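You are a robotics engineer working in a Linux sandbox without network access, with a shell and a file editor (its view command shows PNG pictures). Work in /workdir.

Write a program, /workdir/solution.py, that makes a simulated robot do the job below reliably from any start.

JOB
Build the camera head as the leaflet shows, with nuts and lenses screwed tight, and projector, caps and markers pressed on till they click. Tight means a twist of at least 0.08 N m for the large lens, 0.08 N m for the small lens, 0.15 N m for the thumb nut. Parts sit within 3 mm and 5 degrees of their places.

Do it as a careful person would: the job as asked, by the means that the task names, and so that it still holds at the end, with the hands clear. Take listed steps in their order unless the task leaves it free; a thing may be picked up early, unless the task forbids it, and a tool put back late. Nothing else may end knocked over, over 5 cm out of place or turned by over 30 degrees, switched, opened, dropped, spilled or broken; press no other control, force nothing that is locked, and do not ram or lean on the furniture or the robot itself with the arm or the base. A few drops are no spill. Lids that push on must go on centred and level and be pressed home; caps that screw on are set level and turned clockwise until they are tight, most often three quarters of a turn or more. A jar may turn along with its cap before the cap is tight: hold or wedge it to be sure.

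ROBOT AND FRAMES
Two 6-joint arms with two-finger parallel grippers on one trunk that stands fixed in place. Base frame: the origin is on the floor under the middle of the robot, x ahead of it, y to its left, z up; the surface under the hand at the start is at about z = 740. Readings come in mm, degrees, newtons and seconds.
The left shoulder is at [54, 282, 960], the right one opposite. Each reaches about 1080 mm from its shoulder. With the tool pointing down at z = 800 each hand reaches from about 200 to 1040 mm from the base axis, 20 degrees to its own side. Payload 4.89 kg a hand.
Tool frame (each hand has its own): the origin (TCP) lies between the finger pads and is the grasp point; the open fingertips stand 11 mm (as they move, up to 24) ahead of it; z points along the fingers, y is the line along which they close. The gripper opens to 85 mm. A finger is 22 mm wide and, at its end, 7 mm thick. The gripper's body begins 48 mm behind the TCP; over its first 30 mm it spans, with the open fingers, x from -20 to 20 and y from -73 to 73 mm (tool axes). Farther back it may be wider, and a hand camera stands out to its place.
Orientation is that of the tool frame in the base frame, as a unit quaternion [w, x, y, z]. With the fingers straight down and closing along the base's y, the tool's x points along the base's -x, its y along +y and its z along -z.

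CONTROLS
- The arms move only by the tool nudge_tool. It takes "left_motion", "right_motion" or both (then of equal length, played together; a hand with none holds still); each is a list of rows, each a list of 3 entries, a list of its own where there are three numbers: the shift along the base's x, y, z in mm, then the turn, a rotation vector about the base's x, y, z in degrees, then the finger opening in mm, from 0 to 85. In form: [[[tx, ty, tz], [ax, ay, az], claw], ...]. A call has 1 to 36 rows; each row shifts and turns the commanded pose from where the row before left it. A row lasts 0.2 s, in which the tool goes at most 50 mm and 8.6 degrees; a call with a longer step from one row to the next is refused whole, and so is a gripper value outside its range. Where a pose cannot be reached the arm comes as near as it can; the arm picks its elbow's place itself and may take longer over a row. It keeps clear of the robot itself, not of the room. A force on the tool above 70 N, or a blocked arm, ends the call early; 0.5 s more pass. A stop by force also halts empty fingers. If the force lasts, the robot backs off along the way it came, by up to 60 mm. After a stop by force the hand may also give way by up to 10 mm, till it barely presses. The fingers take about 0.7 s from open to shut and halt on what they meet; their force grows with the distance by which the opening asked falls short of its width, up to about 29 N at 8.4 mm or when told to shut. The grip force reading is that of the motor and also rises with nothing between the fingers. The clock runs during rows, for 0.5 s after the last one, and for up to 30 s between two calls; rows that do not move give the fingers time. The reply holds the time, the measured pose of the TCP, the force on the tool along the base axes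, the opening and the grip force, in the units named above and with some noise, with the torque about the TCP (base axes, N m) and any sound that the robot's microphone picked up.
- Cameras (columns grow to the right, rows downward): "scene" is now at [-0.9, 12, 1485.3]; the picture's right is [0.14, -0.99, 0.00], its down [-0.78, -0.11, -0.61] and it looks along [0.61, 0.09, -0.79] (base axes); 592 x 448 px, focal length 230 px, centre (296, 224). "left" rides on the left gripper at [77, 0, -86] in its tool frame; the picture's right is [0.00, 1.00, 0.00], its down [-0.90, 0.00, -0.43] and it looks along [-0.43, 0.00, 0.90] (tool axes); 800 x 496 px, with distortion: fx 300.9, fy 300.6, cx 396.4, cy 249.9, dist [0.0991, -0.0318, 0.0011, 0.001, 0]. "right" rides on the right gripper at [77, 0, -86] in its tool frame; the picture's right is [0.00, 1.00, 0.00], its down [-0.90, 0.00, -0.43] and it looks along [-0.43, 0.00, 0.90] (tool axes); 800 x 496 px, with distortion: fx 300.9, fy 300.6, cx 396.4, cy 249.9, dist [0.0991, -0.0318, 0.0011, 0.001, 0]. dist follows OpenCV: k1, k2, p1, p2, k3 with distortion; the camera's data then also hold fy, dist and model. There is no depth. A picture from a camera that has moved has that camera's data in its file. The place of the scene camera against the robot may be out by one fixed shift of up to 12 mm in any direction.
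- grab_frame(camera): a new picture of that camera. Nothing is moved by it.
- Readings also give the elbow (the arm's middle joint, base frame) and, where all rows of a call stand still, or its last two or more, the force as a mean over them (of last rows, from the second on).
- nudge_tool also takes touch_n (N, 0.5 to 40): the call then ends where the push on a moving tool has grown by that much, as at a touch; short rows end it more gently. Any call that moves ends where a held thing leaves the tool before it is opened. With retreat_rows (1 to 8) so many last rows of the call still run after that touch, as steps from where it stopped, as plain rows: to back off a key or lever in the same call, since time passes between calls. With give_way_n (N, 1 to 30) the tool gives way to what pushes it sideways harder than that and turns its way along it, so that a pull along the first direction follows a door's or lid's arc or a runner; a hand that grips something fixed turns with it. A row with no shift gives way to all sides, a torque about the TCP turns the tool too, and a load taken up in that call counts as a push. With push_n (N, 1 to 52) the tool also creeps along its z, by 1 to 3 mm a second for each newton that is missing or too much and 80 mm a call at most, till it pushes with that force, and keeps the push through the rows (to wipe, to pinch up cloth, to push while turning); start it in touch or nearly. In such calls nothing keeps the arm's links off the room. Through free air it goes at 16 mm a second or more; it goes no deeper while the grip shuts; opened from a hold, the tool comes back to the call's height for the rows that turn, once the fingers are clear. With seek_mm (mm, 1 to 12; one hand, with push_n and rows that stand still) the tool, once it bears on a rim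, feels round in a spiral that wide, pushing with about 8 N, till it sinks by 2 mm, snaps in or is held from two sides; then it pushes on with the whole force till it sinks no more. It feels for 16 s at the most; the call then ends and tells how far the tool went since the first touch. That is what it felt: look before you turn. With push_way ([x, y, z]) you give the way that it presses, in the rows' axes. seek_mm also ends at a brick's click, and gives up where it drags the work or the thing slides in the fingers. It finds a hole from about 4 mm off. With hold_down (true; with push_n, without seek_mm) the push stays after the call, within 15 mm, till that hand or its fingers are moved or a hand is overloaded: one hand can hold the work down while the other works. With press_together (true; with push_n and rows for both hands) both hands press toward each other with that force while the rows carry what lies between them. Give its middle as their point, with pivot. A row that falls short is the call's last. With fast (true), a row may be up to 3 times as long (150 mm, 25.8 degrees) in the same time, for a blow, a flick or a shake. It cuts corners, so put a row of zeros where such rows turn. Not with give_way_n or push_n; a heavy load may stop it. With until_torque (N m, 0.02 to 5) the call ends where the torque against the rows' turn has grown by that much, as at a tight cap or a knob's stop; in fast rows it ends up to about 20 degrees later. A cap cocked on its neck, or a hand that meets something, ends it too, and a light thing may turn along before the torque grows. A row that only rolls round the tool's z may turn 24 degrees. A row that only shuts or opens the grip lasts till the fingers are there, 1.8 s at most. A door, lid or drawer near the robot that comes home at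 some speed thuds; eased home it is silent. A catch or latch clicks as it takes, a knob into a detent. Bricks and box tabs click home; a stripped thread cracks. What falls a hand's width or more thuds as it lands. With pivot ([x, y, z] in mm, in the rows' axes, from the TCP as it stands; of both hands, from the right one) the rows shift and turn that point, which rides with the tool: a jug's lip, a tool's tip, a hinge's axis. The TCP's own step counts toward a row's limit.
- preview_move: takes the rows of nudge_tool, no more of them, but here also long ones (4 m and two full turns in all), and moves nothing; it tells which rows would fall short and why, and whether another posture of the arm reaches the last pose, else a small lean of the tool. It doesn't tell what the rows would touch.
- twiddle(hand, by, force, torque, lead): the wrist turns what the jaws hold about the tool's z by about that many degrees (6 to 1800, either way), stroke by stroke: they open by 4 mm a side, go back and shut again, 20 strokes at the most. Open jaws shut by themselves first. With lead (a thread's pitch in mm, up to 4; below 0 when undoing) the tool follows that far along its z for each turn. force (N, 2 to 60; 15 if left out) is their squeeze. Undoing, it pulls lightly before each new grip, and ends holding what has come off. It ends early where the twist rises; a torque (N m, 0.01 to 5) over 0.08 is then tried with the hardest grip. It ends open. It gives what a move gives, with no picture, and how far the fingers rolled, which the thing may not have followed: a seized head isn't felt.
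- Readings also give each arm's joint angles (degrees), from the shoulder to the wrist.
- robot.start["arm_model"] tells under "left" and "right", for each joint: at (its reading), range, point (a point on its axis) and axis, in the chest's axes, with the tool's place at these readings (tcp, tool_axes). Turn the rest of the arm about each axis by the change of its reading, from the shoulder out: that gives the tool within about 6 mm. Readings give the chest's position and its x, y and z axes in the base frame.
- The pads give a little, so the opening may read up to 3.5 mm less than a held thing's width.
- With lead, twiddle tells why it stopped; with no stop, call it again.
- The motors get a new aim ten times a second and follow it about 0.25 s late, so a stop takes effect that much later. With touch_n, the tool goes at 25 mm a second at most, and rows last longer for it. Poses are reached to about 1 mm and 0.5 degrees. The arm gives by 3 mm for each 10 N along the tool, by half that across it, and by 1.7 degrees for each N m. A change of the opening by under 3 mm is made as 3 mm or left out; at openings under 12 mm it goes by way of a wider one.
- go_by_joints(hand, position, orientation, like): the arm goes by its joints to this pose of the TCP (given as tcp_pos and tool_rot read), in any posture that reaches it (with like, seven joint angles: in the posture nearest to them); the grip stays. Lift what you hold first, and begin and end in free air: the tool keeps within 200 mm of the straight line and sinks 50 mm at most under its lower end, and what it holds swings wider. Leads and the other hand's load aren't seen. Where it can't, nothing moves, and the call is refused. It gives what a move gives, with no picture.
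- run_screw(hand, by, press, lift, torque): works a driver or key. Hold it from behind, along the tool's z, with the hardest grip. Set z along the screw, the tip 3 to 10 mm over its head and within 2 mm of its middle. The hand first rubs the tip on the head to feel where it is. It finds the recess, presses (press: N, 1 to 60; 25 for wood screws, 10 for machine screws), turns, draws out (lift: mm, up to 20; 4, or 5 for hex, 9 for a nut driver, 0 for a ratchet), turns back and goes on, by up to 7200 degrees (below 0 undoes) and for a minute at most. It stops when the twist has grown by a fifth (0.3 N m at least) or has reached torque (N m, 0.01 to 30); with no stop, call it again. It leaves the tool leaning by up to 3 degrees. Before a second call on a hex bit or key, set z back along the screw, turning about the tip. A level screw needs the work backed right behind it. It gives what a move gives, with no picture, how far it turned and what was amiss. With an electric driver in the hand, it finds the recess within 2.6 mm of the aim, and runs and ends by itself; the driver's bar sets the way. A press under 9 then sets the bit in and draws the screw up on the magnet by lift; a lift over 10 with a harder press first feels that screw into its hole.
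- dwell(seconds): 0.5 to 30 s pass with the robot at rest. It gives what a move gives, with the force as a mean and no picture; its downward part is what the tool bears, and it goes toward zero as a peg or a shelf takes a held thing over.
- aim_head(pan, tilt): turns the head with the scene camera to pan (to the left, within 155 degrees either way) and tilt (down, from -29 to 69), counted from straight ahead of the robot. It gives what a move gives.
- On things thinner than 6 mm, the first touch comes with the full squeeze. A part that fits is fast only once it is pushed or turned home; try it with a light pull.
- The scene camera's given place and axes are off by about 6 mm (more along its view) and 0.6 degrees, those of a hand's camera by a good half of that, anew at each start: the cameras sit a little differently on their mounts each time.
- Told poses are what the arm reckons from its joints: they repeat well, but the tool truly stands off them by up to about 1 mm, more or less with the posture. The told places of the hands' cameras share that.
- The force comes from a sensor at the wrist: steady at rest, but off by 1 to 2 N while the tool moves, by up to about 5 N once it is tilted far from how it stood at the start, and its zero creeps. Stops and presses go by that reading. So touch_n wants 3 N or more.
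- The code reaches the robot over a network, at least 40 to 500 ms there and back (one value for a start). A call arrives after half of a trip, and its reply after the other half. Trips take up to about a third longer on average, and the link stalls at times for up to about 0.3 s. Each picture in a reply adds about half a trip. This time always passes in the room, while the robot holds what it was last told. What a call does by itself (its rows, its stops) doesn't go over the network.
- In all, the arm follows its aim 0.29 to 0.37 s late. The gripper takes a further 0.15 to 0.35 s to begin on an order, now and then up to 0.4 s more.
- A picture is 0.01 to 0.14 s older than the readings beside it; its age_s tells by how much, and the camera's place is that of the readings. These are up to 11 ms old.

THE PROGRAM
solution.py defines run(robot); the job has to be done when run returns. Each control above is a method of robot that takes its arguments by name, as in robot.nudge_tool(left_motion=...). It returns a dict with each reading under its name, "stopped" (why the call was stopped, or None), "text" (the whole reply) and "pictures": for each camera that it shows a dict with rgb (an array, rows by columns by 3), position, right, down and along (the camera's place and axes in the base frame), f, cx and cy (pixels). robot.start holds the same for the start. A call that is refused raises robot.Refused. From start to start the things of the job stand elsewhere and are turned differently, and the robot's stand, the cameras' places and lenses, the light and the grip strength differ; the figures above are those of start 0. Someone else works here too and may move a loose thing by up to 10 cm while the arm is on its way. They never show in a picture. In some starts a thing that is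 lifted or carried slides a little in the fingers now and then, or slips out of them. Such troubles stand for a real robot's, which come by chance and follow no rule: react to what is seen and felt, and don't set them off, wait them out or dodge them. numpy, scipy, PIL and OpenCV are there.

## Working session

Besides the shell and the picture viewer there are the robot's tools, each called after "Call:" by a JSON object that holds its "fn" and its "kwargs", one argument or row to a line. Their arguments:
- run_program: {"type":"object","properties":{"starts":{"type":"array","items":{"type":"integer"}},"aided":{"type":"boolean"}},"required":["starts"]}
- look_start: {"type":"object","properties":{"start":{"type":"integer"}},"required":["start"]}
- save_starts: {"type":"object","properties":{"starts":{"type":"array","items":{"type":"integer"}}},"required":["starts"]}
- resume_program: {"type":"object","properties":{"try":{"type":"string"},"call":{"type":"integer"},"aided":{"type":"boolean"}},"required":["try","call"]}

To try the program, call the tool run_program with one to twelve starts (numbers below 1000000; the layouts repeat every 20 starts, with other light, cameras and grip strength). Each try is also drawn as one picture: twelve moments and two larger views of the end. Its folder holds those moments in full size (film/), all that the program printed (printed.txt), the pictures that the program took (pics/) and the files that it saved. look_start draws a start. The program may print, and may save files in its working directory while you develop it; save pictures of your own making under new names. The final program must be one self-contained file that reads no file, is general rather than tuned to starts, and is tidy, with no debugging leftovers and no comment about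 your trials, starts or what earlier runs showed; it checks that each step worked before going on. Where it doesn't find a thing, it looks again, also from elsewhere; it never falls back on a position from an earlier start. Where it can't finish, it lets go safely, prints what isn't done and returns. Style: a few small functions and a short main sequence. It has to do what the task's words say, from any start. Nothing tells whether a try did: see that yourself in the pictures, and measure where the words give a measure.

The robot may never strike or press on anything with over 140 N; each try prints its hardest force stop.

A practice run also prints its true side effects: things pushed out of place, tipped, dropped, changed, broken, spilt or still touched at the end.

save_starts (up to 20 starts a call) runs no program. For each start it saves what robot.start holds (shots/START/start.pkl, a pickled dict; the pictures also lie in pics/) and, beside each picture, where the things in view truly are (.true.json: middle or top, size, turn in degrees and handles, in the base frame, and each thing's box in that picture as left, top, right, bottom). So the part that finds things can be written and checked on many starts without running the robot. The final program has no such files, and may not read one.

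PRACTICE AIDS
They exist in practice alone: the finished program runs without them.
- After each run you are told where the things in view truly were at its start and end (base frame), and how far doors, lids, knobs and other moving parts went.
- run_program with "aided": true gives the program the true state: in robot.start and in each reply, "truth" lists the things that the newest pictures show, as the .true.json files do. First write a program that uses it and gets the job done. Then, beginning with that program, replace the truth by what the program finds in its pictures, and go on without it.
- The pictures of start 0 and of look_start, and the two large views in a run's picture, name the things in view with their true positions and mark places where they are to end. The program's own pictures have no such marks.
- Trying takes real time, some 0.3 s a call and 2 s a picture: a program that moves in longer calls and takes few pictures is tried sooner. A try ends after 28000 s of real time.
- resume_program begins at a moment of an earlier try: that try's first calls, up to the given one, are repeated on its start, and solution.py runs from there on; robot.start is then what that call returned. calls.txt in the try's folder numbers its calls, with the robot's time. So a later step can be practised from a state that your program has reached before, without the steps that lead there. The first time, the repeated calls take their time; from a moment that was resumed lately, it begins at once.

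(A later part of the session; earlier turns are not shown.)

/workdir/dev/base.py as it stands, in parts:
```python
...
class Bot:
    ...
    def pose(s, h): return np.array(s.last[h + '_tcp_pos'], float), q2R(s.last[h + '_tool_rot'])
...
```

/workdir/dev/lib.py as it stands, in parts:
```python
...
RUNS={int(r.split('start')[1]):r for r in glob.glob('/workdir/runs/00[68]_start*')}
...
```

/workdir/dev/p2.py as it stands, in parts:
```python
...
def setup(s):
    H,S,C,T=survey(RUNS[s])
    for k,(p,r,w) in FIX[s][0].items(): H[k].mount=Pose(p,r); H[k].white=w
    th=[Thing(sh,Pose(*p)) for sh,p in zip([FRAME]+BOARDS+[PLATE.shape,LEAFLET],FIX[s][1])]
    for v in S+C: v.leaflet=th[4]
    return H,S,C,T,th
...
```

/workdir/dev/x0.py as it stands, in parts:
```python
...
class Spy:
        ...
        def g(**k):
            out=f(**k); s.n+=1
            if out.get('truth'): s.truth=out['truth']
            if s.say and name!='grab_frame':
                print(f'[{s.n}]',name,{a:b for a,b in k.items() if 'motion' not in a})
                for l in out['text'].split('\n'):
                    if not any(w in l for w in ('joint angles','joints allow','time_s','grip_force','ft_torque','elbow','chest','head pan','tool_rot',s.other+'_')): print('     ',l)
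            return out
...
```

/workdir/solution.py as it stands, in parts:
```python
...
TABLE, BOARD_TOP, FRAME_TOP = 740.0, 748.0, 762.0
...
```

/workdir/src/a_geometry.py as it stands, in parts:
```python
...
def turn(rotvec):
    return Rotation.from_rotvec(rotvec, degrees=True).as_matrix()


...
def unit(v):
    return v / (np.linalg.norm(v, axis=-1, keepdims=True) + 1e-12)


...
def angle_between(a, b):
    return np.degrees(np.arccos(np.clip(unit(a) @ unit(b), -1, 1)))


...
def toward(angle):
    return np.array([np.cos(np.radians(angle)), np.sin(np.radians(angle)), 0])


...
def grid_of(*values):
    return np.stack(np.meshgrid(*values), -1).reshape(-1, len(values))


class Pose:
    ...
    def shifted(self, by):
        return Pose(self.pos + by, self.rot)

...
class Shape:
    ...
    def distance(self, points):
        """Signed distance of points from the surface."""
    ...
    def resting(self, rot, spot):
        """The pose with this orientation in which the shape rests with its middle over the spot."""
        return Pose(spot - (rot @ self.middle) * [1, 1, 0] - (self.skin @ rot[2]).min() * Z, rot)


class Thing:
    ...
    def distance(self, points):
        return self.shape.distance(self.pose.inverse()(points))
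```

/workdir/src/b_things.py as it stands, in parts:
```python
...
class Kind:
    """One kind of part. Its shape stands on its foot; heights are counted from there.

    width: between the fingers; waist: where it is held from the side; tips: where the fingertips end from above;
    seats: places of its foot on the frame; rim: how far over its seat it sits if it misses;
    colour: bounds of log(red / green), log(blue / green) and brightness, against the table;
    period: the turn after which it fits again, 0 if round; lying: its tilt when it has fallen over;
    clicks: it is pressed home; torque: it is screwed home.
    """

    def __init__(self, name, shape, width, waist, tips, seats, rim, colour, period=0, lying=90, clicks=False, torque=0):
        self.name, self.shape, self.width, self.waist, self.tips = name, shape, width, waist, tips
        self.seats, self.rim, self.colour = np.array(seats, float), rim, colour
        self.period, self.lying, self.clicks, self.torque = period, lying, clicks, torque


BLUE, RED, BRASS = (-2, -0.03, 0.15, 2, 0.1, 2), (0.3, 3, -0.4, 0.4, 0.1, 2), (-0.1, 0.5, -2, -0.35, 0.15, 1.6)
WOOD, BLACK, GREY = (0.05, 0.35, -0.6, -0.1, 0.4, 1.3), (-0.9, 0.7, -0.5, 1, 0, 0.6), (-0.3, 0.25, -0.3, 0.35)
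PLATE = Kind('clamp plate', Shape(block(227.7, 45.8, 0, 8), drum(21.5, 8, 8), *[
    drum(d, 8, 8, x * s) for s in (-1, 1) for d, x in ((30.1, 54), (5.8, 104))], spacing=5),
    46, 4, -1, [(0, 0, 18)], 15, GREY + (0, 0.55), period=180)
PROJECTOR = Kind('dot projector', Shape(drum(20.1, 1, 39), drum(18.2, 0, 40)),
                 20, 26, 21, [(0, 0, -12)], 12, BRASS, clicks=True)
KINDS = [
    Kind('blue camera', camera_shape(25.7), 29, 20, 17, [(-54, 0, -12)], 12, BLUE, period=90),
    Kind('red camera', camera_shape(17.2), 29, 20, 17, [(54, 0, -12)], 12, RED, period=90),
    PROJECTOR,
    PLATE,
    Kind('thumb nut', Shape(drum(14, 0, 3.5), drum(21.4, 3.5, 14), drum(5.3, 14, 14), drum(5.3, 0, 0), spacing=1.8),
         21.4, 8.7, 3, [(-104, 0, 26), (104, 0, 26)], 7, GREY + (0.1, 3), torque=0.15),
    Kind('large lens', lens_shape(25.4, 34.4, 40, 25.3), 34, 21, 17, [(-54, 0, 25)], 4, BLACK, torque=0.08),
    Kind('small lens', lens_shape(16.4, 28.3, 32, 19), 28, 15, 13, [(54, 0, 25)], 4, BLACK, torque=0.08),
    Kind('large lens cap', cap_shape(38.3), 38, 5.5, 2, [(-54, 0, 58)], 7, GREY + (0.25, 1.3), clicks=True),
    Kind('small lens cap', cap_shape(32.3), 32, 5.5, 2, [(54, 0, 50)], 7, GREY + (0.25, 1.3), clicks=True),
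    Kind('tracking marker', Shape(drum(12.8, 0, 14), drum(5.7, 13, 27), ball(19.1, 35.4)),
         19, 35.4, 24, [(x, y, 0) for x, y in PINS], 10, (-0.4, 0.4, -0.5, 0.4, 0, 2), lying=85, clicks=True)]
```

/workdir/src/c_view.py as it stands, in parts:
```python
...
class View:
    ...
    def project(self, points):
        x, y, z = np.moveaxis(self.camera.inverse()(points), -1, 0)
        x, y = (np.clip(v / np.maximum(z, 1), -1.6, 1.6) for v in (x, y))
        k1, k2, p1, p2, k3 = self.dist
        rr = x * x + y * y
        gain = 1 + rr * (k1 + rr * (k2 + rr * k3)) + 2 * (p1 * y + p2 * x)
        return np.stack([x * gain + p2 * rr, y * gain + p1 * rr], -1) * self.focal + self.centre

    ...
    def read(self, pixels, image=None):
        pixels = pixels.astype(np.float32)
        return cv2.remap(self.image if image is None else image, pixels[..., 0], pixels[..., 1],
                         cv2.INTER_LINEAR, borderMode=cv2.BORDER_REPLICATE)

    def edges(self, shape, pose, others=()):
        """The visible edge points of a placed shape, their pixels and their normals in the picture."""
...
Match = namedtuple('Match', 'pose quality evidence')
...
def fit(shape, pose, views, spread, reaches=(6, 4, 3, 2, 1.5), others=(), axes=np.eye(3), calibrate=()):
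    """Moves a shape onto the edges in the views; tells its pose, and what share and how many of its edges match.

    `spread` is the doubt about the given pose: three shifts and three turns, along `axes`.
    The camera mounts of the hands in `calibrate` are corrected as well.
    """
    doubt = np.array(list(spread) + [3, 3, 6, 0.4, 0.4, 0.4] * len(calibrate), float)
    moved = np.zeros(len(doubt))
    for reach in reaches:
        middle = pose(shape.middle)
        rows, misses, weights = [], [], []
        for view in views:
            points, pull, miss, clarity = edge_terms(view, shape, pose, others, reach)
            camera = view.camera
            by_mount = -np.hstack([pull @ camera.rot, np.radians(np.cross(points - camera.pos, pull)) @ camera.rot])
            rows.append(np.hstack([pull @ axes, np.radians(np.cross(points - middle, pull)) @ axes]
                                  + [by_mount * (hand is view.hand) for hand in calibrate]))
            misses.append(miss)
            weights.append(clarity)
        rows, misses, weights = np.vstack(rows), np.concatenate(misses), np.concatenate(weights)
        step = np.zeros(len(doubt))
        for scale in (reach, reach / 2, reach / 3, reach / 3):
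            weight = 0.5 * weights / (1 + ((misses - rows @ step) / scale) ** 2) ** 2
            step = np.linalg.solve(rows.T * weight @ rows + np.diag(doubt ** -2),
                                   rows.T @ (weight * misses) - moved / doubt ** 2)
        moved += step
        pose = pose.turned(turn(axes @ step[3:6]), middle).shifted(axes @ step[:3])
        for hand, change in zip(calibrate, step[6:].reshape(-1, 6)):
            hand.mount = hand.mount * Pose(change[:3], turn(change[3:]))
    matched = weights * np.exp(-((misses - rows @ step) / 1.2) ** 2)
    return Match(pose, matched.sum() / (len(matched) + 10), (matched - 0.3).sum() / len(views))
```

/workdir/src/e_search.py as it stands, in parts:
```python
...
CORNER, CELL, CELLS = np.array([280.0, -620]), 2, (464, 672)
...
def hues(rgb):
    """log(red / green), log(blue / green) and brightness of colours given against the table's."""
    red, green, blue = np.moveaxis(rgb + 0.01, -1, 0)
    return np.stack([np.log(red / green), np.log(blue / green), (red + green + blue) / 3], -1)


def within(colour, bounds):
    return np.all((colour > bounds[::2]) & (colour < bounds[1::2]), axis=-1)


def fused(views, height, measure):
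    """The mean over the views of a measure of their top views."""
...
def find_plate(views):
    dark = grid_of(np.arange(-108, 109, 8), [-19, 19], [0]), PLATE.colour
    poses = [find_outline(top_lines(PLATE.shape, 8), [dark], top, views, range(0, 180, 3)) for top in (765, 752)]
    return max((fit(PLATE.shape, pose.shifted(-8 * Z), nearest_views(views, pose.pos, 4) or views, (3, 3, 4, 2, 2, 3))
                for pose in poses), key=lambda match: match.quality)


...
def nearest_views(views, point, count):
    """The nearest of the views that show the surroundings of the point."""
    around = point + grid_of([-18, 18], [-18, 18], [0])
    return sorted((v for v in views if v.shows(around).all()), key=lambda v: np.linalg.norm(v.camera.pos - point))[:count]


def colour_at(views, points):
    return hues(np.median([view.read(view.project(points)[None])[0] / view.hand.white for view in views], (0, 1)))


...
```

View /workdir/view/a.png

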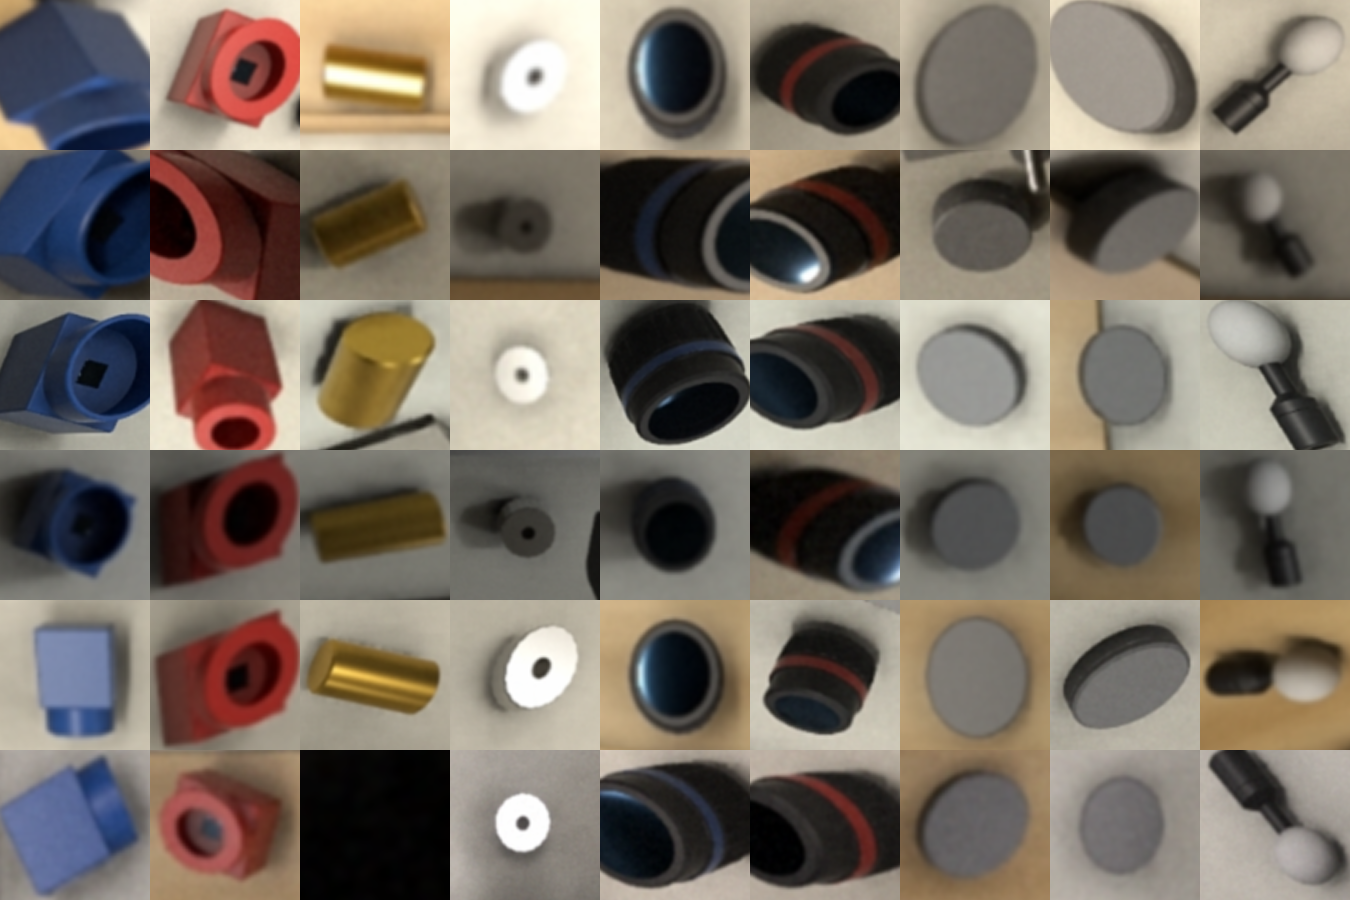

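```bash
cd /workdir && python3 - <<'E'
import re
p='src/e_search.py'; s=open(p).read()
a=s.index('def colour_at('); 
s=s[:a]+'''def colour_share(views, points, bounds):
    """How many of the points, as a share, show this colour."""
    return np.mean([within(hues(view.read(view.project(points)[None]) / view.hand.white), bounds) for view in views])


def has_colours(kind, pose, views):
    around = grid_of(*[[-3, 0, 3]] * 3)
    return all(colour_share(views, pose(z * Z + around), bounds) > 0.4 for z, bounds in kind.colours)


def stands_out(image, white):
    ground = cv2.medianBlur(image.astype(np.uint8), 35).astype(np.float32)
    differs = np.linalg.norm(image - ground, axis=2) / (np.linalg.norm(ground, axis=2) + 1)
    return np.clip(differs * 4 - 0.2, 0, 1) * (ground.mean(axis=2) > 0.35 * white.mean())


def find_blobs(views, height, avoid):
    """Places away from the things to avoid where something small stands out from its surroundings."""
    cells = np.insert(CORNER + CELL * np.indices(CELLS).transpose(1, 2, 0), 2, height, -1)
    marks = fused(views, height, stands_out)[..., 0]
    for thing in avoid:
        marks *= np.minimum(thing.distance(cells), thing.distance(cells + 11 * Z)) > 4
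    for step, size in ((cv2.MORPH_CLOSE, 3), (cv2.MORPH_OPEN, 5)):
        marks = cv2.morphologyEx(marks, step, cv2.getStructuringElement(cv2.MORPH_ELLIPSE, (size, size)))
    uu, uv, vv = (ndimage.gaussian_filter(marks, 6, order) * 36 for order in ((2, 0), (1, 1), (0, 2)))
    roundness, marks = -(uu + vv) / 2 - np.hypot((uu - vv) / 2, uv), ndimage.gaussian_filter(marks, 5)
    return list(cells[(marks == ndimage.maximum_filter(marks, 11)) & (marks > 0.12) & (roundness > 0.025)])


def rests_of(kind):
    """The orientations in which a part can rest, each with how usual it is."""
    yaws = [turn(yaw * Z) for yaw in range(0, 360, 15)]
    flat = yaws[:kind.period // 15 or 1]
    return ([(rot, 1) for rot in flat] + [(rot @ turn(180 * X), 0.8) for rot in flat]
            + [(rot @ turn(kind.lying * Y), 0.95) for rot in yaws])


def slide_onto_edges(shape, pose, views):
    """Shifts a placed shape over the table to where its edges match best; returns the evidence and the pose."""
    shifts = grid_of(np.arange(-20, 21, 2), np.arange(-20, 21, 2), [0])
    middle, evidence = pose(shape.middle), np.zeros(len(shifts))
    for view in views:
        _, pixels, normals = view.edges(shape, pose)
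        if len(pixels):
            moved = pixels + (view.project(middle + shifts) - view.project(middle))[:, None]
            uu, uv, vv = np.moveaxis(view.read(moved, view.energy), -1, 0)
            across = uu * normals[:, 0] ** 2 + 2 * uv * normals[:, 0] * normals[:, 1] + vv * normals[:, 1] ** 2
            evidence += ((across / (across + 3 * (uu + vv - across) + 25)) - 0.2).sum(axis=1)
    return evidence.max(), pose.shifted(shifts[evidence.argmax()])


def match_part(kind, spot, views):
    """The best match of a part of this kind that rests near the spot, if any has its colours."""
    guesses = [slide_onto_edges(kind.shape, kind.shape.resting(rot, spot), views) + (usual,) for rot, usual in rests_of(kind)]
    guesses = sorted((g for g in guesses if has_colours(kind, g[1], views)), key=lambda g: -g[0] * g[2])[:4]
    matches = [(fit(kind.shape, pose, views, (3, 3, 0.5, 0.3, 0.3, 8), (3, 2, 1.5, 1.5)), usual) for _, pose, usual in guesses]
    return max(matches, key=lambda one: one[0].evidence * one[1], default=[None])[0]


def level_under(point, supports):
    """The height of the table, or of the highest of the supports, under a point."""
    heights = np.arange(TABLE, TABLE + 50)
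    column = point * [1, 1, 0] + (heights[:, None] - 0.4) * Z
    return heights[np.any([heights == TABLE] + [thing.distance(column) < 0 for thing in supports], axis=0)].max()


def find_parts(wanted, spots, views, supports, known):
    """Tells which of the wanted kinds lie at the spots, besides the known things."""
    matches, wanted, found = [], list(wanted), []
    for spot in spots:
        close, around = nearest_views(views, spot, 3), spot + grid_of(*[np.arange(-18, 19, 3)] * 2, [0])
        for kind in set(wanted):
            if close and colour_share(close, around, kind.colours[0][1]) > 0.04:
                match = match_part(kind, spot * [1, 1, 0] + level_under(spot, supports) * Z, close)
                if match and match.quality > 0.25:
                    matches.append((match.evidence, Thing(kind.shape, match.pose, kind)))
                    matches[-1][1].match=match
    global ALL
    ALL=matches
    for _, part in sorted(matches, key=lambda one: -one[0]):
        skin = part.pose(part.shape.skin)
        if part.kind in wanted and all(thing.distance(skin).min() > -4 < thing.distance(part.middle) for thing in known + found):
            wanted.remove(part.kind)
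            found.append(part)
    return found
'''
s=s.replace('[0]), PLATE.colour','[0]), PLATE.colours[0][1]')
open(p,'w').write(s)
p='src/c_view.py'; s=open(p).read()
s=s.replace("(matched - 0.3).sum() / len(views)","(matched - 0.2).sum() / len(views)")
open(p,'w').write(s)
p='src/b_things.py'; s=open(p).read()
s=s.replace("colour: bounds of log(red / green), log(blue / green) and brightness, against the table;","colours: heights, and there the bounds of log(red / green), log(blue / green) and brightness against the table;")
s=s.replace("seats, rim, colour, period","seats, rim, colours, period").replace("self.rim, self.colour = np.array(seats, float), rim, colour","self.rim, self.colours = np.array(seats, float), rim, colours")
s=s.replace("GREY + (0, 0.55), period","[(4, GREY + (0, 0.55))], period").replace("12, BRASS,","12, [(20, BRASS)],").replace("12, BLUE,","12, [(12, BLUE)],").replace("12, RED,","12, [(12, RED)],")
s=s.replace("7, GREY + (0.1, 3),","7, [(10, GREY + (0.1, 3))],").replace("4, BLACK, torque","4, [(12, BLACK)], torque").replace("7, GREY + (0.25, 1.3),","7, [(7, GREY + (0.25, 1.3))],")
s=s.replace("10, (-0.4, 0.4, -0.5, 0.4, 0, 2), lying","10, [(7, BLACK), (35, GREY + (0.4, 2))], lying")
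open(p,'w').write(s)
E
cd dev && cat > p8.py <<'E'
from p2 import *
import lib
for s in ([int(a) for a in sys.argv[1:]] or sorted(RUNS)):
    H,S,C,T,th=setup(s); t0=time.time(); V=S+C
    spots=find_blobs(S,750,[th[0],th[3],th[4]])
    wanted=[k for k in KINDS if k is not PLATE for _ in k.seats]
    found=find_parts(wanted,spots,V,th[1:3],[th[0],th[3],th[4]])
    print('==',s,len(spots),'spots',len(found),'found',f'{time.time()-t0:.0f}s', ' '.join(f'{f.kind.name.split()[-1][:3]}{f.match.quality:.2f}/{f.match.evidence:.0f}' for f in found))
    seen=set(); P=[]
    for t in T:
        k=[k for k in KINDS if k.name==t['name'] and k is not PLATE]
        c=np.array(t['centre'],float)
        if not k or any(np.linalg.norm(c-o)<6 for o in seen): continue
        seen.add(tuple(c)); k=k[0]; P.append((k,c))
        f=min([f for f in found if f.kind is k],key=lambda f:np.linalg.norm(f.middle-c),default=None)
        if f is None or np.linalg.norm(f.middle-c)>4 or abs(angle_between(f.pose.axis,Z)-t['tilt'])>8:
            print('  ',t['name'],c,t['tilt'],'->',None if f is None else (f.middle.round(),round(angle_between(f.pose.axis,Z))))
    fl=[p for e,p in sorted(lib.ALL,key=lambda o:-o[1].match.quality) if all(np.linalg.norm(p.middle-c)>30 for k,c in P)]
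    wr=[p for e,p in sorted(lib.ALL,key=lambda o:-o[1].match.quality) if any(np.linalg.norm(p.middle-c)<20 and k is not p.kind for k,c in P)]
    print('     false',[(p.kind.name,p.middle.round()[:2],round(float(p.match.quality),2),round(p.match.evidence)) for p in fl[:3]],' wrong',[(p.kind.name,round(float(p.match.quality),2),round(p.match.evidence)) for p in wr[:4]])
E
(python3 p8.py 0 1 3 6 8 9 > o1.txt &  python3 p8.py 12 14 15 16 18 > o2.txt; wait; cat o1.txt o2.txt)
```

```text
== 0 21 spots 12 found 29s len0.66/84 cam0.54/61 cap0.77/59 len0.60/58 cam0.47/51 nut0.66/38 cap0.55/32 pro0.47/29 nut0.53/28 mar0.48/23 mar0.48/22 mar0.39/17
     false [('thumb nut', array([ 689., -138.]), 0.42, 23), ('small lens cap', array([ 691., -136.]), 0.41, 22), ('large lens cap', array([ 691., -140.]), 0.38, 20)]  wrong [('blue camera', 0.44, 44), ('small lens cap', 0.41, 19), ('small lens', 0.38, 27), ('small lens cap', 0.31, 14)]
== 1 25 spots 12 found 33s len0.65/66 cam0.56/65 cam0.45/48 cap0.51/42 pro0.55/38 cap0.47/37 nut0.54/28 mar0.41/18 nut0.35/18 mar0.38/16 mar0.38/15 len0.26/11
   large lens [742. 213. 768.] 0 -> (array([741., 213., 760.]), 180)
   large lens cap [563.  99. 745.] 0 -> (array([674., 400., 767.]), 90)
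   small lens cap [654. 251. 751.] 23 -> (array([822., 412., 764.]), 90)
   thumb nut [703. -78. 747.] 0 -> (array([ 610., -223.,  747.]), 0)
     false [('small lens cap', array([672., 400.]), 0.51, 38), ('large lens cap', array([674., 400.]), 0.51, 42), ('small lens cap', array([822., 412.]), 0.47, 37)]  wrong [('small lens cap', 0.36, 15), ('small lens cap', 0.31, 11), ('thumb nut', 0.29, 11), ('large lens cap', 0.28, 12)]
== 3 22 spots 12 found 28s cam0.63/80 cam0.57/68 cap0.79/63 len0.52/58 cap0.76/53 nut0.61/35 pro0.53/35 len0.47/35 nut0.50/35 mar0.39/16 mar0.35/13 mar0.33/11
   thumb nut [756.  74. 747.] 0 -> (array([580., 105., 747.]), 0)
     false [('thumb nut', array([ 645., -257.]), 0.5, 35), ('small lens cap', array([ 804., -271.]), 0.49, 40), ('large lens cap', array([ 800., -270.]), 0.49, 46)]  wrong [('small lens cap', 0.42, 22), ('large lens cap', 0.38, 29), ('small lens cap', 0.33, 12), ('thumb nut', 0.3, 10)]
== 6 26 spots 11 found 35s cam0.63/80 len0.59/60 len0.56/52 cap0.72/48 cap0.66/48 nut0.64/37 pro0.52/34 nut0.58/33 mar0.43/19 mar0.42/19 mar0.40/18
   blue camera [717. 241. 765.] 18 -> None
     false [('large lens cap', array([450., 592.]), 0.48, 47), ('small lens cap', array([451., 598.]), 0.46, 40), ('large lens cap', array([450., 569.]), 0.44, 42)]  wrong [('large lens cap', 0.36, 26), ('blue camera', 0.36, 26), ('small lens cap', 0.34, 14), ('thumb nut', 0.3, 12)]
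== 8 21 spots 12 found 30s len0.65/84 cam0.62/75 cam0.57/73 cap0.75/57 pro0.57/39 nut0.62/35 cap0.42/29 nut0.51/29 len0.41/28 mar0.43/20 mar0.43/20 mar0.41/19
   small lens cap [573. 269. 751.] 21 -> (array([756., 332., 768.]), 90)
     false [('small lens cap', array([756., 332.]), 0.42, 29), ('large lens cap', array([754., 332.]), 0.39, 28), ('small lens cap', array([594., 331.]), 0.38, 22)]  wrong [('small lens cap', 0.38, 20), ('large lens cap', 0.36, 23), ('thumb nut', 0.36, 20), ('small lens cap', 0.36, 15)]
== 9 23 spots 12 found 30s len0.70/90 cam0.55/68 cam0.57/68 cap0.75/56 cap0.74/48 len0.52/47 pro0.51/33 nut0.55/29 nut0.51/26 mar0.49/25 mar0.48/24 mar0.42/19
     false [('small lens cap', array([652., 405.]), 0.38, 25), ('large lens cap', array([651., 405.]), 0.37, 26), ('small lens cap', array([ 584., -150.]), 0.36, 20)]  wrong [('thumb nut', 0.39, 23), ('large lens cap', 0.36, 25), ('large lens cap', 0.34, 23), ('small lens', 0.34, 21)]
== 12 26 spots 12 found 31s cam0.62/77 len0.65/76 cam0.72/68 cap0.79/62 len0.54/50 pro0.59/41 nut0.61/35 cap0.56/33 nut0.57/32 mar0.46/23 mar0.44/19 mar0.37/15
   small lens cap [669. 343. 751.] 21 -> (array([670., 341., 745.]), 0)
     false [('small lens cap', array([604., 185.]), 0.48, 24), ('thumb nut', array([826., 302.]), 0.42, 26), ('small lens cap', array([805., 331.]), 0.41, 26)]  wrong [('small lens cap', 0.46, 24), ('large lens cap', 0.42, 34), ('thumb nut', 0.3, 13), ('large lens', 0.3, 19)]
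== 14 27 spots 12 found 35s cam0.64/76 cap0.67/76 cam0.53/65 cap0.63/63 len0.55/62 len0.55/50 nut0.49/35 nut0.47/33 mar0.47/24 mar0.46/23 pro0.36/18 mar0.40/17
   large lens cap [925. 446. 745.] 0 -> (array([396., 206., 759.]), 90)
   small lens cap [738. 342. 753.] 0 -> (array([ 394., -431.,  756.]), 90)
   thumb nut [848. 123. 747.] 0 -> (array([397.,  -6., 751.]), 90)
   thumb nut [ 890. -120.  747.] 0 -> (array([397.,  -6., 751.]), 90)
     false [('small lens cap', array([396., 432.]), 0.68, 58), ('small lens cap', array([396., 206.]), 0.68, 67), ('large lens cap', array([396., 423.]), 0.68, 65)]  wrong [('small lens cap', 0.42, 20), ('blue camera', 0.37, 32), ('thumb nut', 0.33, 13), ('large lens cap', 0.31, 12)]
== 15 20 spots 12 found 28s len0.71/93 cam0.69/90 cam0.66/66 len0.62/63 cap0.73/52 cap0.77/51 nut0.68/41 nut0.66/40 pro0.52/35 mar0.57/32 mar0.54/29 mar0.50/26
     false [('small lens cap', array([810., 239.]), 0.37, 18), ('large lens cap', array([ 584., -342.]), 0.35, 21), ('thumb nut', array([812., 242.]), 0.34, 12)]  wrong [('thumb nut', 0.45, 31), ('small lens cap', 0.43, 28), ('small lens', 0.4, 30), ('small lens cap', 0.37, 15)]
== 16 28 spots 11 found 32s cam0.63/81 cam0.62/76 len0.61/73 len0.58/54 cap0.70/53 cap0.79/52 nut0.63/35 nut0.57/32 mar0.55/29 mar0.46/22 mar0.46/22
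   dot projector [1098.  235.  750.] 90 -> None
     false [('small lens cap', array([453., 550.]), 0.46, 39), ('small lens cap', array([442.,  -3.]), 0.4, 21), ('large lens cap', array([452., 540.]), 0.39, 32)]  wrong [('large lens cap', 0.38, 17), ('blue camera', 0.36, 31), ('small lens cap', 0.34, 14), ('small lens', 0.29, 13)]
== 18 25 spots 12 found 33s cam0.71/93 len0.69/92 cam0.60/79 len0.69/71 cap0.77/59 cap0.76/52 nut0.70/42 pro0.56/39 nut0.45/35 mar0.58/34 mar0.58/33 mar0.54/29
   thumb nut [ 708. -100.  747.] 0 -> (array([ 753., -312.,  755.]), 0)
     false [('small lens cap', array([452., 597.]), 0.49, 43), ('large lens cap', array([452., 591.]), 0.49, 49), ('thumb nut', array([436., 462.]), 0.45, 35)]  wrong [('small lens cap', 0.5, 37), ('blue camera', 0.48, 55), ('small lens cap', 0.4, 18), ('thumb nut', 0.39, 16)]
```

```bash
cd /workdir && python3 - <<'E'
p='src/c_view.py'; s=open(p).read()
s=s.replace('''    return Match(pose, matched.sum() / (len(matched) + 10), (matched - 0.2).sum() / len(views))''','''    sides = np.abs(np.vstack(facing) @ toward(np.arange(0, 180, 22.5))[:2]) ** 6
    quality = (matched @ sides / (sides.sum(axis=0) + 4)).min()
    return Match(pose, quality, (quality - 0.1) * len(matched) / len(views))''')
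s=s.replace('''        rows, misses, weights = [], [], []''','''        rows, misses, weights, facing = [], [], [], []''')
s=s.replace('''            weights.append(clarity)
''','''            weights.append(clarity)
            facing.append(unit(pull[:, :2] + 0.3 * pull[:, 2:]))
''')
open(p,'w').write(s)
p='src/a_geometry.py'; s=open(p).read()
s=s.replace("np.sin(np.radians(angle)), 0])","np.sin(np.radians(angle)), 0 * angle])")
open(p,'w').write(s)
p='src/e_search.py'; s=open(p).read()
a=s.index('def match_part('); 
s=s[:a]+'''def level_under(points, supports):
    """The heights of the table, or of the highest of the supports, under points."""
    heights = np.arange(TABLE, TABLE + 50)
    columns = (points * [1, 1, 0])[..., None, :] + (heights[:, None] - 0.4) * Z
    return (heights * np.any([thing.distance(columns) < 0 for thing in supports], axis=0)).max(axis=-1).clip(TABLE)


def match_part(kind, spot, views, supports):
    """The best match of a part of this kind that rests near the spot, if any has its colours. On a step it may lean."""
    ring = toward(np.arange(0, 360, 15)).T
    levels = level_under(spot + 24 * ring, supports)
    beds = [(level, np.eye(3), 0.3) for level in {levels.min(), levels.max()}]
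    if len(beds) > 1:
        beds.append((levels.min(), turn(18 * unit(np.cross((levels - levels.mean()) @ ring, Z))), 8))
    guesses = []
    for level, lean, doubt in beds:
        for rot, usual in rests_of(kind):
            evidence, pose = slide_onto_edges(kind.shape, kind.shape.resting(lean @ rot, spot * [1, 1, 0] + level * Z), views)
            guesses.append((evidence * usual, pose, usual * (1 - doubt / 100), (3, 3, 0.5 + doubt / 3, doubt, doubt, 8)))
    guesses = [guess for guess in sorted(guesses, key=lambda guess: -guess[0])[:30] if has_colours(kind, guess[1], views)]
    matches = [(fit(kind.shape, pose, views, spread, (3, 2, 1.5, 1.5)), usual) for _, pose, usual, spread in guesses[:5]]
    return max(matches, key=lambda one: one[0].evidence * one[1], default=[None])[0]


def find_parts(wanted, spots, views, supports, known):
    """Tells which of the wanted kinds lie at the spots, besides the known things."""
    matches, wanted, found = [], list(wanted), []
    for spot in spots:
        close, around = nearest_views(views, spot, 3), spot + grid_of(*[np.arange(-18, 19, 3)] * 2, [0])
        for kind in set(wanted):
            if close and colour_share(close, around, kind.colours[0][1]) > 0.04:
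                match = match_part(kind, spot, close, supports)
                if match and match.quality > 0.15:
                    matches.append((match.evidence, Thing(kind.shape, match.pose, kind)))
                    matches[-1][1].match=match
    global ALL
    ALL=matches
    for _, part in sorted(matches, key=lambda one: -one[0]):
        core = part.pose(0.7 * part.shape.skin + 0.3 * part.shape.middle)
        if part.kind in wanted and all(thing.distance(core).min() > 0 for thing in known + found):
            wanted.remove(part.kind)
            found.append(part)
    return found
'''
open(p,'w').write(s)
E
cd dev; (python3 p8.py 0 1 3 6 8 9 > o1.txt 2>&1 &  python3 p8.py 12 14 15 16 18 > o2.txt 2>&1; wait; cat o1.txt o2.txt)
```

```text
== 0 21 spots 12 found 46s len0.60/88 cam0.47/64 cam0.45/63 len0.53/60 cap0.70/60 nut0.59/38 cap0.48/33 nut0.46/29 mar0.36/19 mar0.34/18 pro0.26/17 mar0.30/16
   dot projector [708. 357. 758.] 90 -> (array([713., 360., 750.]), 90)
     false [('thumb nut', array([ 501., -123.]), 0.25, 15), ('thumb nut', array([1185.,  285.]), 0.21, 13), ('small lens cap', array([1181.,  276.]), 0.18, 10)]  wrong [('blue camera', 0.38, 51), ('small lens', 0.33, 33), ('large lens cap', 0.28, 18), ('small lens cap', 0.26, 14)]
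== 1 25 spots 12 found 52s cam0.51/72 len0.54/62 cam0.34/46 cap0.38/41 cap0.39/39 pro0.42/33 nut0.46/28 len0.27/25 mar0.37/22 mar0.30/16 mar0.30/16 nut0.29/15
   large lens cap [563.  99. 745.] 0 -> (array([562.,  97., 745.]), 180)
   small lens cap [654. 251. 751.] 23 -> (array([653., 250., 751.]), 158)
     false [('thumb nut', array([649., 382.]), 0.22, 12), ('small lens cap', array([981., 683.]), 0.2, 14), ('large lens cap', array([822., 217.]), 0.19, 8)]  wrong [('small lens cap', 0.28, 16), ('large lens cap', 0.26, 22), ('thumb nut', 0.23, 15), ('large lens cap', 0.23, 19)]
== 3 22 spots 12 found 49s cam0.58/88 cam0.50/72 len0.48/66 cap0.76/66 cap0.70/53 nut0.55/36 len0.38/34 pro0.41/32 nut0.43/25 mar0.29/15 mar0.26/13 mar0.19/7
     false [('small lens cap', array([650., -35.]), 0.25, 20), ('thumb nut', array([ 642., -257.]), 0.22, 13), ('small lens', array([ 800., -260.]), 0.21, 18)]  wrong [('large lens cap', 0.3, 31), ('small lens cap', 0.3, 17), ('thumb nut', 0.26, 19), ('small lens cap', 0.23, 18)]
== 6 26 spots 12 found 53s cam0.59/89 len0.54/66 cam0.43/55 len0.45/50 cap0.59/49 cap0.61/45 nut0.60/40 nut0.57/38 pro0.46/36 mar0.34/19 mar0.32/18 mar0.24/11
     false [('small lens cap', array([733., 145.]), 0.22, 14), ('large lens cap', array([ 734., -362.]), 0.22, 16), ('thumb nut', array([ 734., -372.]), 0.21, 11)]  wrong [('blue camera', 0.33, 36), ('large lens cap', 0.32, 33), ('thumb nut', 0.28, 16), ('small lens cap', 0.23, 12)]
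== 8 21 spots 12 found 48s len0.63/96 cam0.59/85 cam0.55/85 cap0.67/57 pro0.49/40 cap0.53/38 nut0.54/34 nut0.43/30 mar0.32/18 len0.24/18 mar0.31/17 mar0.30/16
     false [('thumb nut', array([583., 146.]), 0.24, 14), ('small lens cap', array([584., 149.]), 0.21, 13), ('small lens cap', array([757., 331.]), 0.2, 13)]  wrong [('large lens cap', 0.32, 33), ('small lens', 0.29, 27), ('large lens', 0.28, 31), ('small lens cap', 0.27, 15)]
== 9 23 spots 12 found 44s len0.64/95 cam0.55/81 cam0.50/76 cap0.72/61 cap0.65/47 len0.38/39 nut0.49/31 pro0.40/30 mar0.41/25 nut0.41/24 mar0.35/20 mar0.32/17
     false [('thumb nut', array([465., 230.]), 0.23, 14), ('large lens cap', array([650., 210.]), 0.21, 13), ('large lens cap', array([ 584., -342.]), 0.17, 10)]  wrong [('small lens cap', 0.33, 25), ('thumb nut', 0.31, 24), ('large lens cap', 0.3, 30), ('small lens', 0.28, 25)]
== 12 26 spots 12 found 51s cam0.56/83 len0.57/78 cam0.67/71 cap0.74/64 cap0.62/45 len0.42/45 nut0.56/38 pro0.47/38 nut0.53/35 mar0.37/19 mar0.32/17 mar0.31/16
     false [('small lens cap', array([ 839., -367.]), 0.2, 13), ('large lens cap', array([ 649., -368.]), 0.2, 13), ('small lens cap', array([ 646., -167.]), 0.2, 13)]  wrong [('large lens cap', 0.41, 47), ('small lens cap', 0.28, 16), ('large lens', 0.27, 30), ('thumb nut', 0.26, 19)]
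== 14 27 spots 12 found 51s cam0.53/73 len0.44/60 cam0.40/58 cap0.42/49 len0.42/44 cap0.40/39 nut0.44/27 nut0.41/24 mar0.40/24 pro0.31/22 mar0.35/20 mar0.34/20
   large lens cap [925. 446. 745.] 0 -> (array([926., 445., 745.]), 180)
   small lens cap [738. 342. 753.] 0 -> (array([738., 342., 754.]), 180)
     false [('small lens', array([ 384., -429.]), 0.24, 23), ('large lens', array([ 384., -432.]), 0.22, 26), ('small lens cap', array([ 732., -334.]), 0.21, 11)]  wrong [('small lens cap', 0.36, 23), ('blue camera', 0.32, 39), ('large lens cap', 0.27, 25), ('large lens', 0.26, 28)]
== 15 20 spots 12 found 44s len0.68/102 cam0.64/96 len0.56/68 cam0.56/63 cap0.74/55 cap0.60/47 nut0.66/44 nut0.62/42 mar0.50/32 pro0.37/27 mar0.41/25 mar0.41/24
     false [('large lens cap', array([ 584., -342.]), 0.2, 14), ('thumb nut', array([ 586., -138.]), 0.17, 7), ('small lens', array([ 766., -349.]), 0.16, 10)]  wrong [('blue camera', 0.41, 55), ('small lens', 0.39, 41), ('thumb nut', 0.37, 32), ('small lens cap', 0.33, 20)]
== 16 28 spots 11 found 45s cam0.60/91 cam0.53/77 len0.53/76 cap0.76/54 cap0.60/50 len0.44/47 nut0.55/34 nut0.51/33 mar0.44/26 mar0.36/21 mar0.34/19
   dot projector [1098.  235.  750.] 90 -> None
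     false [('thumb nut', array([454., 560.]), 0.25, 16), ('large lens cap', array([703., 295.]), 0.25, 20), ('small lens cap', array([705., 294.]), 0.24, 16)]  wrong [('blue camera', 0.31, 40), ('small lens cap', 0.3, 17), ('large lens cap', 0.29, 26), ('thumb nut', 0.25, 18)]
== 18 25 spots 12 found 50s len0.62/95 cam0.62/93 cam0.55/86 len0.63/74 cap0.74/63 cap0.74/56 nut0.66/44 pro0.52/43 nut0.52/33 mar0.48/30 mar0.45/28 mar0.34/20
     false [('thumb nut', array([742., 139.]), 0.25, 16), ('thumb nut', array([ 730., -213.]), 0.22, 12), ('small lens cap', array([454., 597.]), 0.22, 15)]  wrong [('blue camera', 0.41, 59), ('thumb nut', 0.35, 19), ('thumb nut', 0.34, 28), ('small lens', 0.32, 31)]
```

```bash
cd /workdir && cat dev/x5.py && cut -c1-260 runs/015_start0/printed.txt | tail -75; tail -12 runs/015_start0/calls.txt | cut -c1-200
```

```text
def run(robot):
    spy=Spy(robot); spy.other='left'
    L=Hand(spy,'left'); L.mount=Pose(*M0['l']); L.asked=85
    R=Hand(spy,'right'); R.mount=Pose(*M0['r']); R.asked=32
    spy.say=True
    R.note(spy.twiddle(hand='right',by=1800,force=15,torque=0.2,lead=0.8)); R.look(); tr(spy,'nut'); tr(spy,'frame')
    R.note(spy.twiddle(hand='right',by=120,force=30,torque=0.25,lead=0.8)); R.look(); tr(spy,'nut'); tr(spy,'frame')
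    spy.say=False
    R.move(R.pose.shifted(80*Z),down([420,-540,980]))
    spy.other='right'
    LENS=lens_shape(25.4,34.4,40,25.3); CAP=cap_shape(38.3)
    L.move(down([650,400,950]))
    V=near(L,[782,378,760],(-60,0))
    P,q=fit(LENS,Pose([782,378,740]),V,FLAT); print('lens',pp(P),q)
    g=down(P([0,0,17+23]),0)
    L.asked=50; L.move(g.shifted(60*Z)); L.move(g,stride=10,touch_n=6); L.set_opening(0); print('width',L.opening); held=L.pose.inverse()*P; L.move(g.shifted(100*Z))
    F=Pose([622,73.4,762],turn(-88.4*Z))
    g=Pose(F([-54,0,24]))*held.inverse(); L.move(g.shifted(50*Z),g.shifted(11*Z)); v=L.look()
    A=Shape(*FRAME_PIECES,*[(k,m+18*Z,h) for k,m,h in PLATE.pieces],*[(k,m+[x,0,-12],h) for x,b in((-54,25.7),(54,17.2)) for k,m,h in camera_shape(b).pieces],spacing=6)
    P2,q=fit(LENS,L.pose*held,[v],[1,1,.3,1,1,1]); print('held',pp(held),'seen',pp(v.tool.inverse()*P2),q); tr(spy,'large lens')
    class O: 
        def distance(s,p): return LENS.distance(P2.inverse()(p))
    F,q=fit(A,F,[v],FLAT,others=[O()]); print('frame',pp(F),q); tr(spy,'blue')
    held=v.tool.inverse()*P2; g=Pose(F([-54,0,24]))*held.inverse()
    spy.say=True
    L.move(g.shifted(8*Z)); L.move(g.shifted(-2*Z),stride=.6,touch_n=3); print('at',L.pose.pos-g.pos); L.look(); tr(spy,'large lens')
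    print('calls',spy.n)
    for k in range(2):
        L.note(spy.twiddle(hand='left',by=1800 if k else 360,force=15,torque=0.14,lead=0.8)); print('at',L.pose.pos-g.pos); L.look(); tr(spy,'large lens'); tr(spy,'frame')
    spy.say=False
    print('calls',spy.n)
    L.asked=50; L.move(L.pose.shifted(80*Z)); L.asked=85
    V=near(L,[643,489,745],(-60,0))
    P,q=fit(CAP,Pose([643,489,740]),V,FLAT); print('cap',pp(P),q)
    g=down(P([0,0,2+22.7]),0)
    L.asked=52; L.move(g.shifted(60*Z)); L.move(g,stride=10,touch_n=6); L.set_opening(0); print('width',L.opening); held=L.pose.inverse()*P; L.move(g.shifted(130*Z))
    g=Pose(F([-54,0,55]))*held.inverse(); L.move(g.shifted(50*Z),g.shifted(16*Z)); v=L.look()
    P2,q=fit(CAP,L.pose*held,[v],[1,1,.3,1,1,1]); print('held',pp(held),'seen',pp(v.tool.inverse()*P2),q); tr(spy,'large lens')
    held=v.tool.inverse()*P2; g=Pose(F([-54,0,55]))*held.inverse()
    spy.say=True
    L.move(g.shifted(12*Z)); L.move(g.shifted(-4*Z),stride=.6,touch_n=3); print('at',L.pose.pos-g.pos); L.look(); tr(spy,'large lens')
    for f in (8,12,16):
        L.rest(6,push_n=f); print('at',L.pose.pos-g.pos)
    L.set_opening(52); spy.say=False; L.move(g.shifted(50*Z)); L.look(); tr(spy,'large lens'); tr(spy,'frame')
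    print('calls',spy.n)
      left_width: 33.5
[18] nudge_tool {'touch_n': 3}
      left_tcp_pos: [620.8, 126.2, 830.6]
      left_ft_force: [1.6, -0.1, -0.1]
      left_width: 33.5
      stopped in row 6 (left hand): the force on the tool changed by as much as was asked; the commanded pose now lies on the row's line, as far along as the tool got
at [-0.21 -0.08  4.59]
   TRUE large lens [620.0, 127.0, 810.0] 97.0 0 [790.0, 830.0]
calls 19
[20] twiddle {'hand': 'left', 'by': 360, 'force': 15, 'torque': 0.14, 'lead': 0.8}
      left_tcp_pos: [620.1, 127.0, 830.8]
      left_ft_force: [1.0, -0.6, 0.6]
      left_mean force: [0.77, -0.49, 0.3]
      left_width: 50.3
      fingers rolled: 360.0
      strokes: 4
at [-0.91  0.72  4.79]
   TRUE large lens [620.0, 127.0, 809.0] 98.0 0 [789.0, 829.0]
   TRUE camera head frame [622.0, 73.0, 767.0] -89.0 0 [740.0, 795.0]
[22] twiddle {'hand': 'left', 'by': 1800, 'force': 15, 'torque': 0.14, 'lead': 0.8}
      left_tcp_pos: [619.9, 126.8, 829.1]
      left_ft_force: [1.3, -0.5, 0.5]
      left_mean force: [1.36, -0.66, 0.66]
      left_width: 50.3
      fingers rolled: 1070.0
      strokes: 7
at [-1.11  0.52  3.09]
   TRUE large lens [620.0, 127.0, 807.0] 110.0 0 [787.0, 827.0]
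   TRUE camera head frame [622.0, 73.0, 767.0] -89.0 0 [740.0, 795.0]
calls 23
cap [642.95 488.7  739.97] yaw -0.00 axis [-0.  0.  1.] 0.611024594823086
width 37.8
held [ 0.24 -0.05 24.73] yaw -180.00 axis [-0. -0. -1.] seen [ 0.01  0.21 24.71] yaw -179.95 axis [-0.02 -0.   -1.  ] 0.4881947787543253
   TRUE large lens [620.0, 127.0, 807.0] 110.0 0 [787.0, 827.0]
   TRUE large lens cap [623.0, 126.0, 839.0] 120.0 1 [833.0, 844.0]
[35] nudge_tool {}
      left_tcp_pos: [620.2, 127.3, 853.5]
      left_ft_force: [0.5, -0.7, 0.9]
      left_width: 37.8
[36] nudge_tool {'touch_n': 3}
      left_tcp_pos: [620.7, 127.0, 846.1]
      left_ft_force: [1.3, 0.0, 1.5]
      left_width: 37.8
      stopped in row 18 (left hand): the force on the tool changed by as much as was asked; the commanded pose now lies on the row's line, as far along as the tool got
at [0.04 0.5  4.4 ]
   TRUE large lens [620.0, 127.0, 807.0] 110.0 0 [787.0, 827.0]
   TRUE large lens cap [620.0, 127.0, 827.0] 121.0 1 [821.0, 833.0]
[38] nudge_tool {'push_n': 8}
      left_tcp_pos: [621.0, 127.1, 845.7]
      left_ft_force: [0.0, -1.5, 8.9]
      left_mean force: [0.44, -0.37, 7.17]
      left_width: 37.8
at [0.34 0.6  4.  ]
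[39] nudge_tool {'push_n': 12}
      left_tcp_pos: [620.9, 126.9, 844.7]
      left_ft_force: [-0.7, -1.7, 11.7]
      left_mean force: [-0.73, -1.31, 10.57]
      left_width: 37.8
      heard: snap
at [0.24 0.4  3.  ]
[40] nudge_tool {'push_n': 16}
      left_tcp_pos: [621.0, 126.9, 844.6]
      left_ft_force: [-1.2, -1.8, 15.6]
      left_mean force: [-1.44, -1.54, 15.1]
      left_width: 37.8
at [0.34 0.4  2.9 ]
[41] nudge_tool {}
      left_tcp_pos: [620.9, 126.9, 844.7]
      left_ft_force: [1.3, -0.1, 0.6]
      left_mean force: [1.09, -0.21, 1.02]
      left_width: 51.9
   TRUE large lens [620.0, 127.0, 807.0] 110.0 0 [787.0, 827.0]
   TRUE large lens cap [620.0, 127.0, 826.0] 121.0 0 [820.0, 831.0]
   TRUE camera head frame [622.0, 73.0, 767.0] -89.0 0 [740.0, 795.0]
calls 43
161 506.9 s nudge_tool
162 509.8 s nudge_tool
163 509.9 s grab_frame
164 511.0 s nudge_tool
165 515.2 s nudge_tool
166 515.3 s grab_frame
167 517.3 s nudge_tool
168 519.2 s nudge_tool
169 521.1 s nudge_tool
170 522.8 s nudge_tool
171 524.1 s nudge_tool
172 524.2 s grab_frame
```

```bash
cd /workdir && cut -c1-260 runs/015_start0/printed.txt | head -24; cat runs/015_start0/calls.txt | sed -n '136,162p'; ls runs/015_start0 runs/015_start0/film
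```

```text
[1] twiddle {'hand': 'right', 'by': 1800, 'force': 15, 'torque': 0.2, 'lead': 0.8}
      right_tcp_pos: [625.2, -31.1, 813.0]
      right_ft_force: [0.3, 0.1, 0.4]
      right_mean force: [0.14, -0.06, 0.13]
      right_width: 32.4
      fingers rolled: 745.0
      strokes: 7
      stopped: the twist at the wrist rose to the torque asked for
   TRUE thumb nut [625.0, -31.0, 795.0] 42.0 0 [788.0, 802.0]
   TRUE thumb nut [362.0, 52.0, 747.0] -23.0 0 [740.0, 754.0]
   TRUE camera head frame [622.0, 73.0, 767.0] -88.0 0 [740.0, 795.0]
[3] twiddle {'hand': 'right', 'by': 120, 'force': 30, 'torque': 0.25, 'lead': 0.8}
      right_tcp_pos: [625.4, -31.1, 812.8]
      right_ft_force: [0.2, 0.2, 0.5]
      right_mean force: [0.2, -0.05, 0.52]
      right_width: 32.4
      fingers rolled: 1.0
      strokes: 2
      stopped: the twist at the wrist rose to the torque asked for
   TRUE thumb nut [624.0, -31.0, 795.0] 40.0 0 [788.0, 802.0]
   TRUE thumb nut [362.0, 52.0, 747.0] -23.0 0 [740.0, 754.0]
   TRUE camera head frame [622.0, 73.0, 767.0] -89.0 0 [740.0, 795.0]
lens [782.71 378.3  739.88] yaw -0.00 axis [-0.  0.  1.] 0.6683494098032466
width 33.5
136 375.8 s nudge_tool
137 376.1 s grab_frame
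138 378.6 s nudge_tool
139 378.8 s grab_frame
140 380.5 s nudge_tool
141 383.8 s nudge_tool
142 385.9 s nudge_tool
143 387.4 s nudge_tool
144 389.9 s nudge_tool
145 390.0 s grab_frame
146 391.2 s nudge_tool
147 393.0 s nudge_tool
148 393.1 s grab_frame
149 423.5 s twiddle
150 423.6 s grab_frame
151 491.1 s twiddle
152 491.2 s grab_frame
153 492.6 s nudge_tool
154 496.3 s nudge_tool
155 496.4 s grab_frame
156 498.9 s nudge_tool
157 499.0 s grab_frame
158 500.2 s nudge_tool
159 503.5 s nudge_tool
160 505.4 s nudge_tool
161 506.9 s nudge_tool
162 509.8 s nudge_tool
runs/015_start0:
calls.txt
film
film.png
pics
printed.txt
solution.py

runs/015_start0/film:
00_141s.png
01_150s.png
02_169s.png
03_179s.png
04_189s.png
05_245s.png
06_354s.png
07_373s.png
08_393s.png
09_424s.png
10_517s.png
11_524s.png
```

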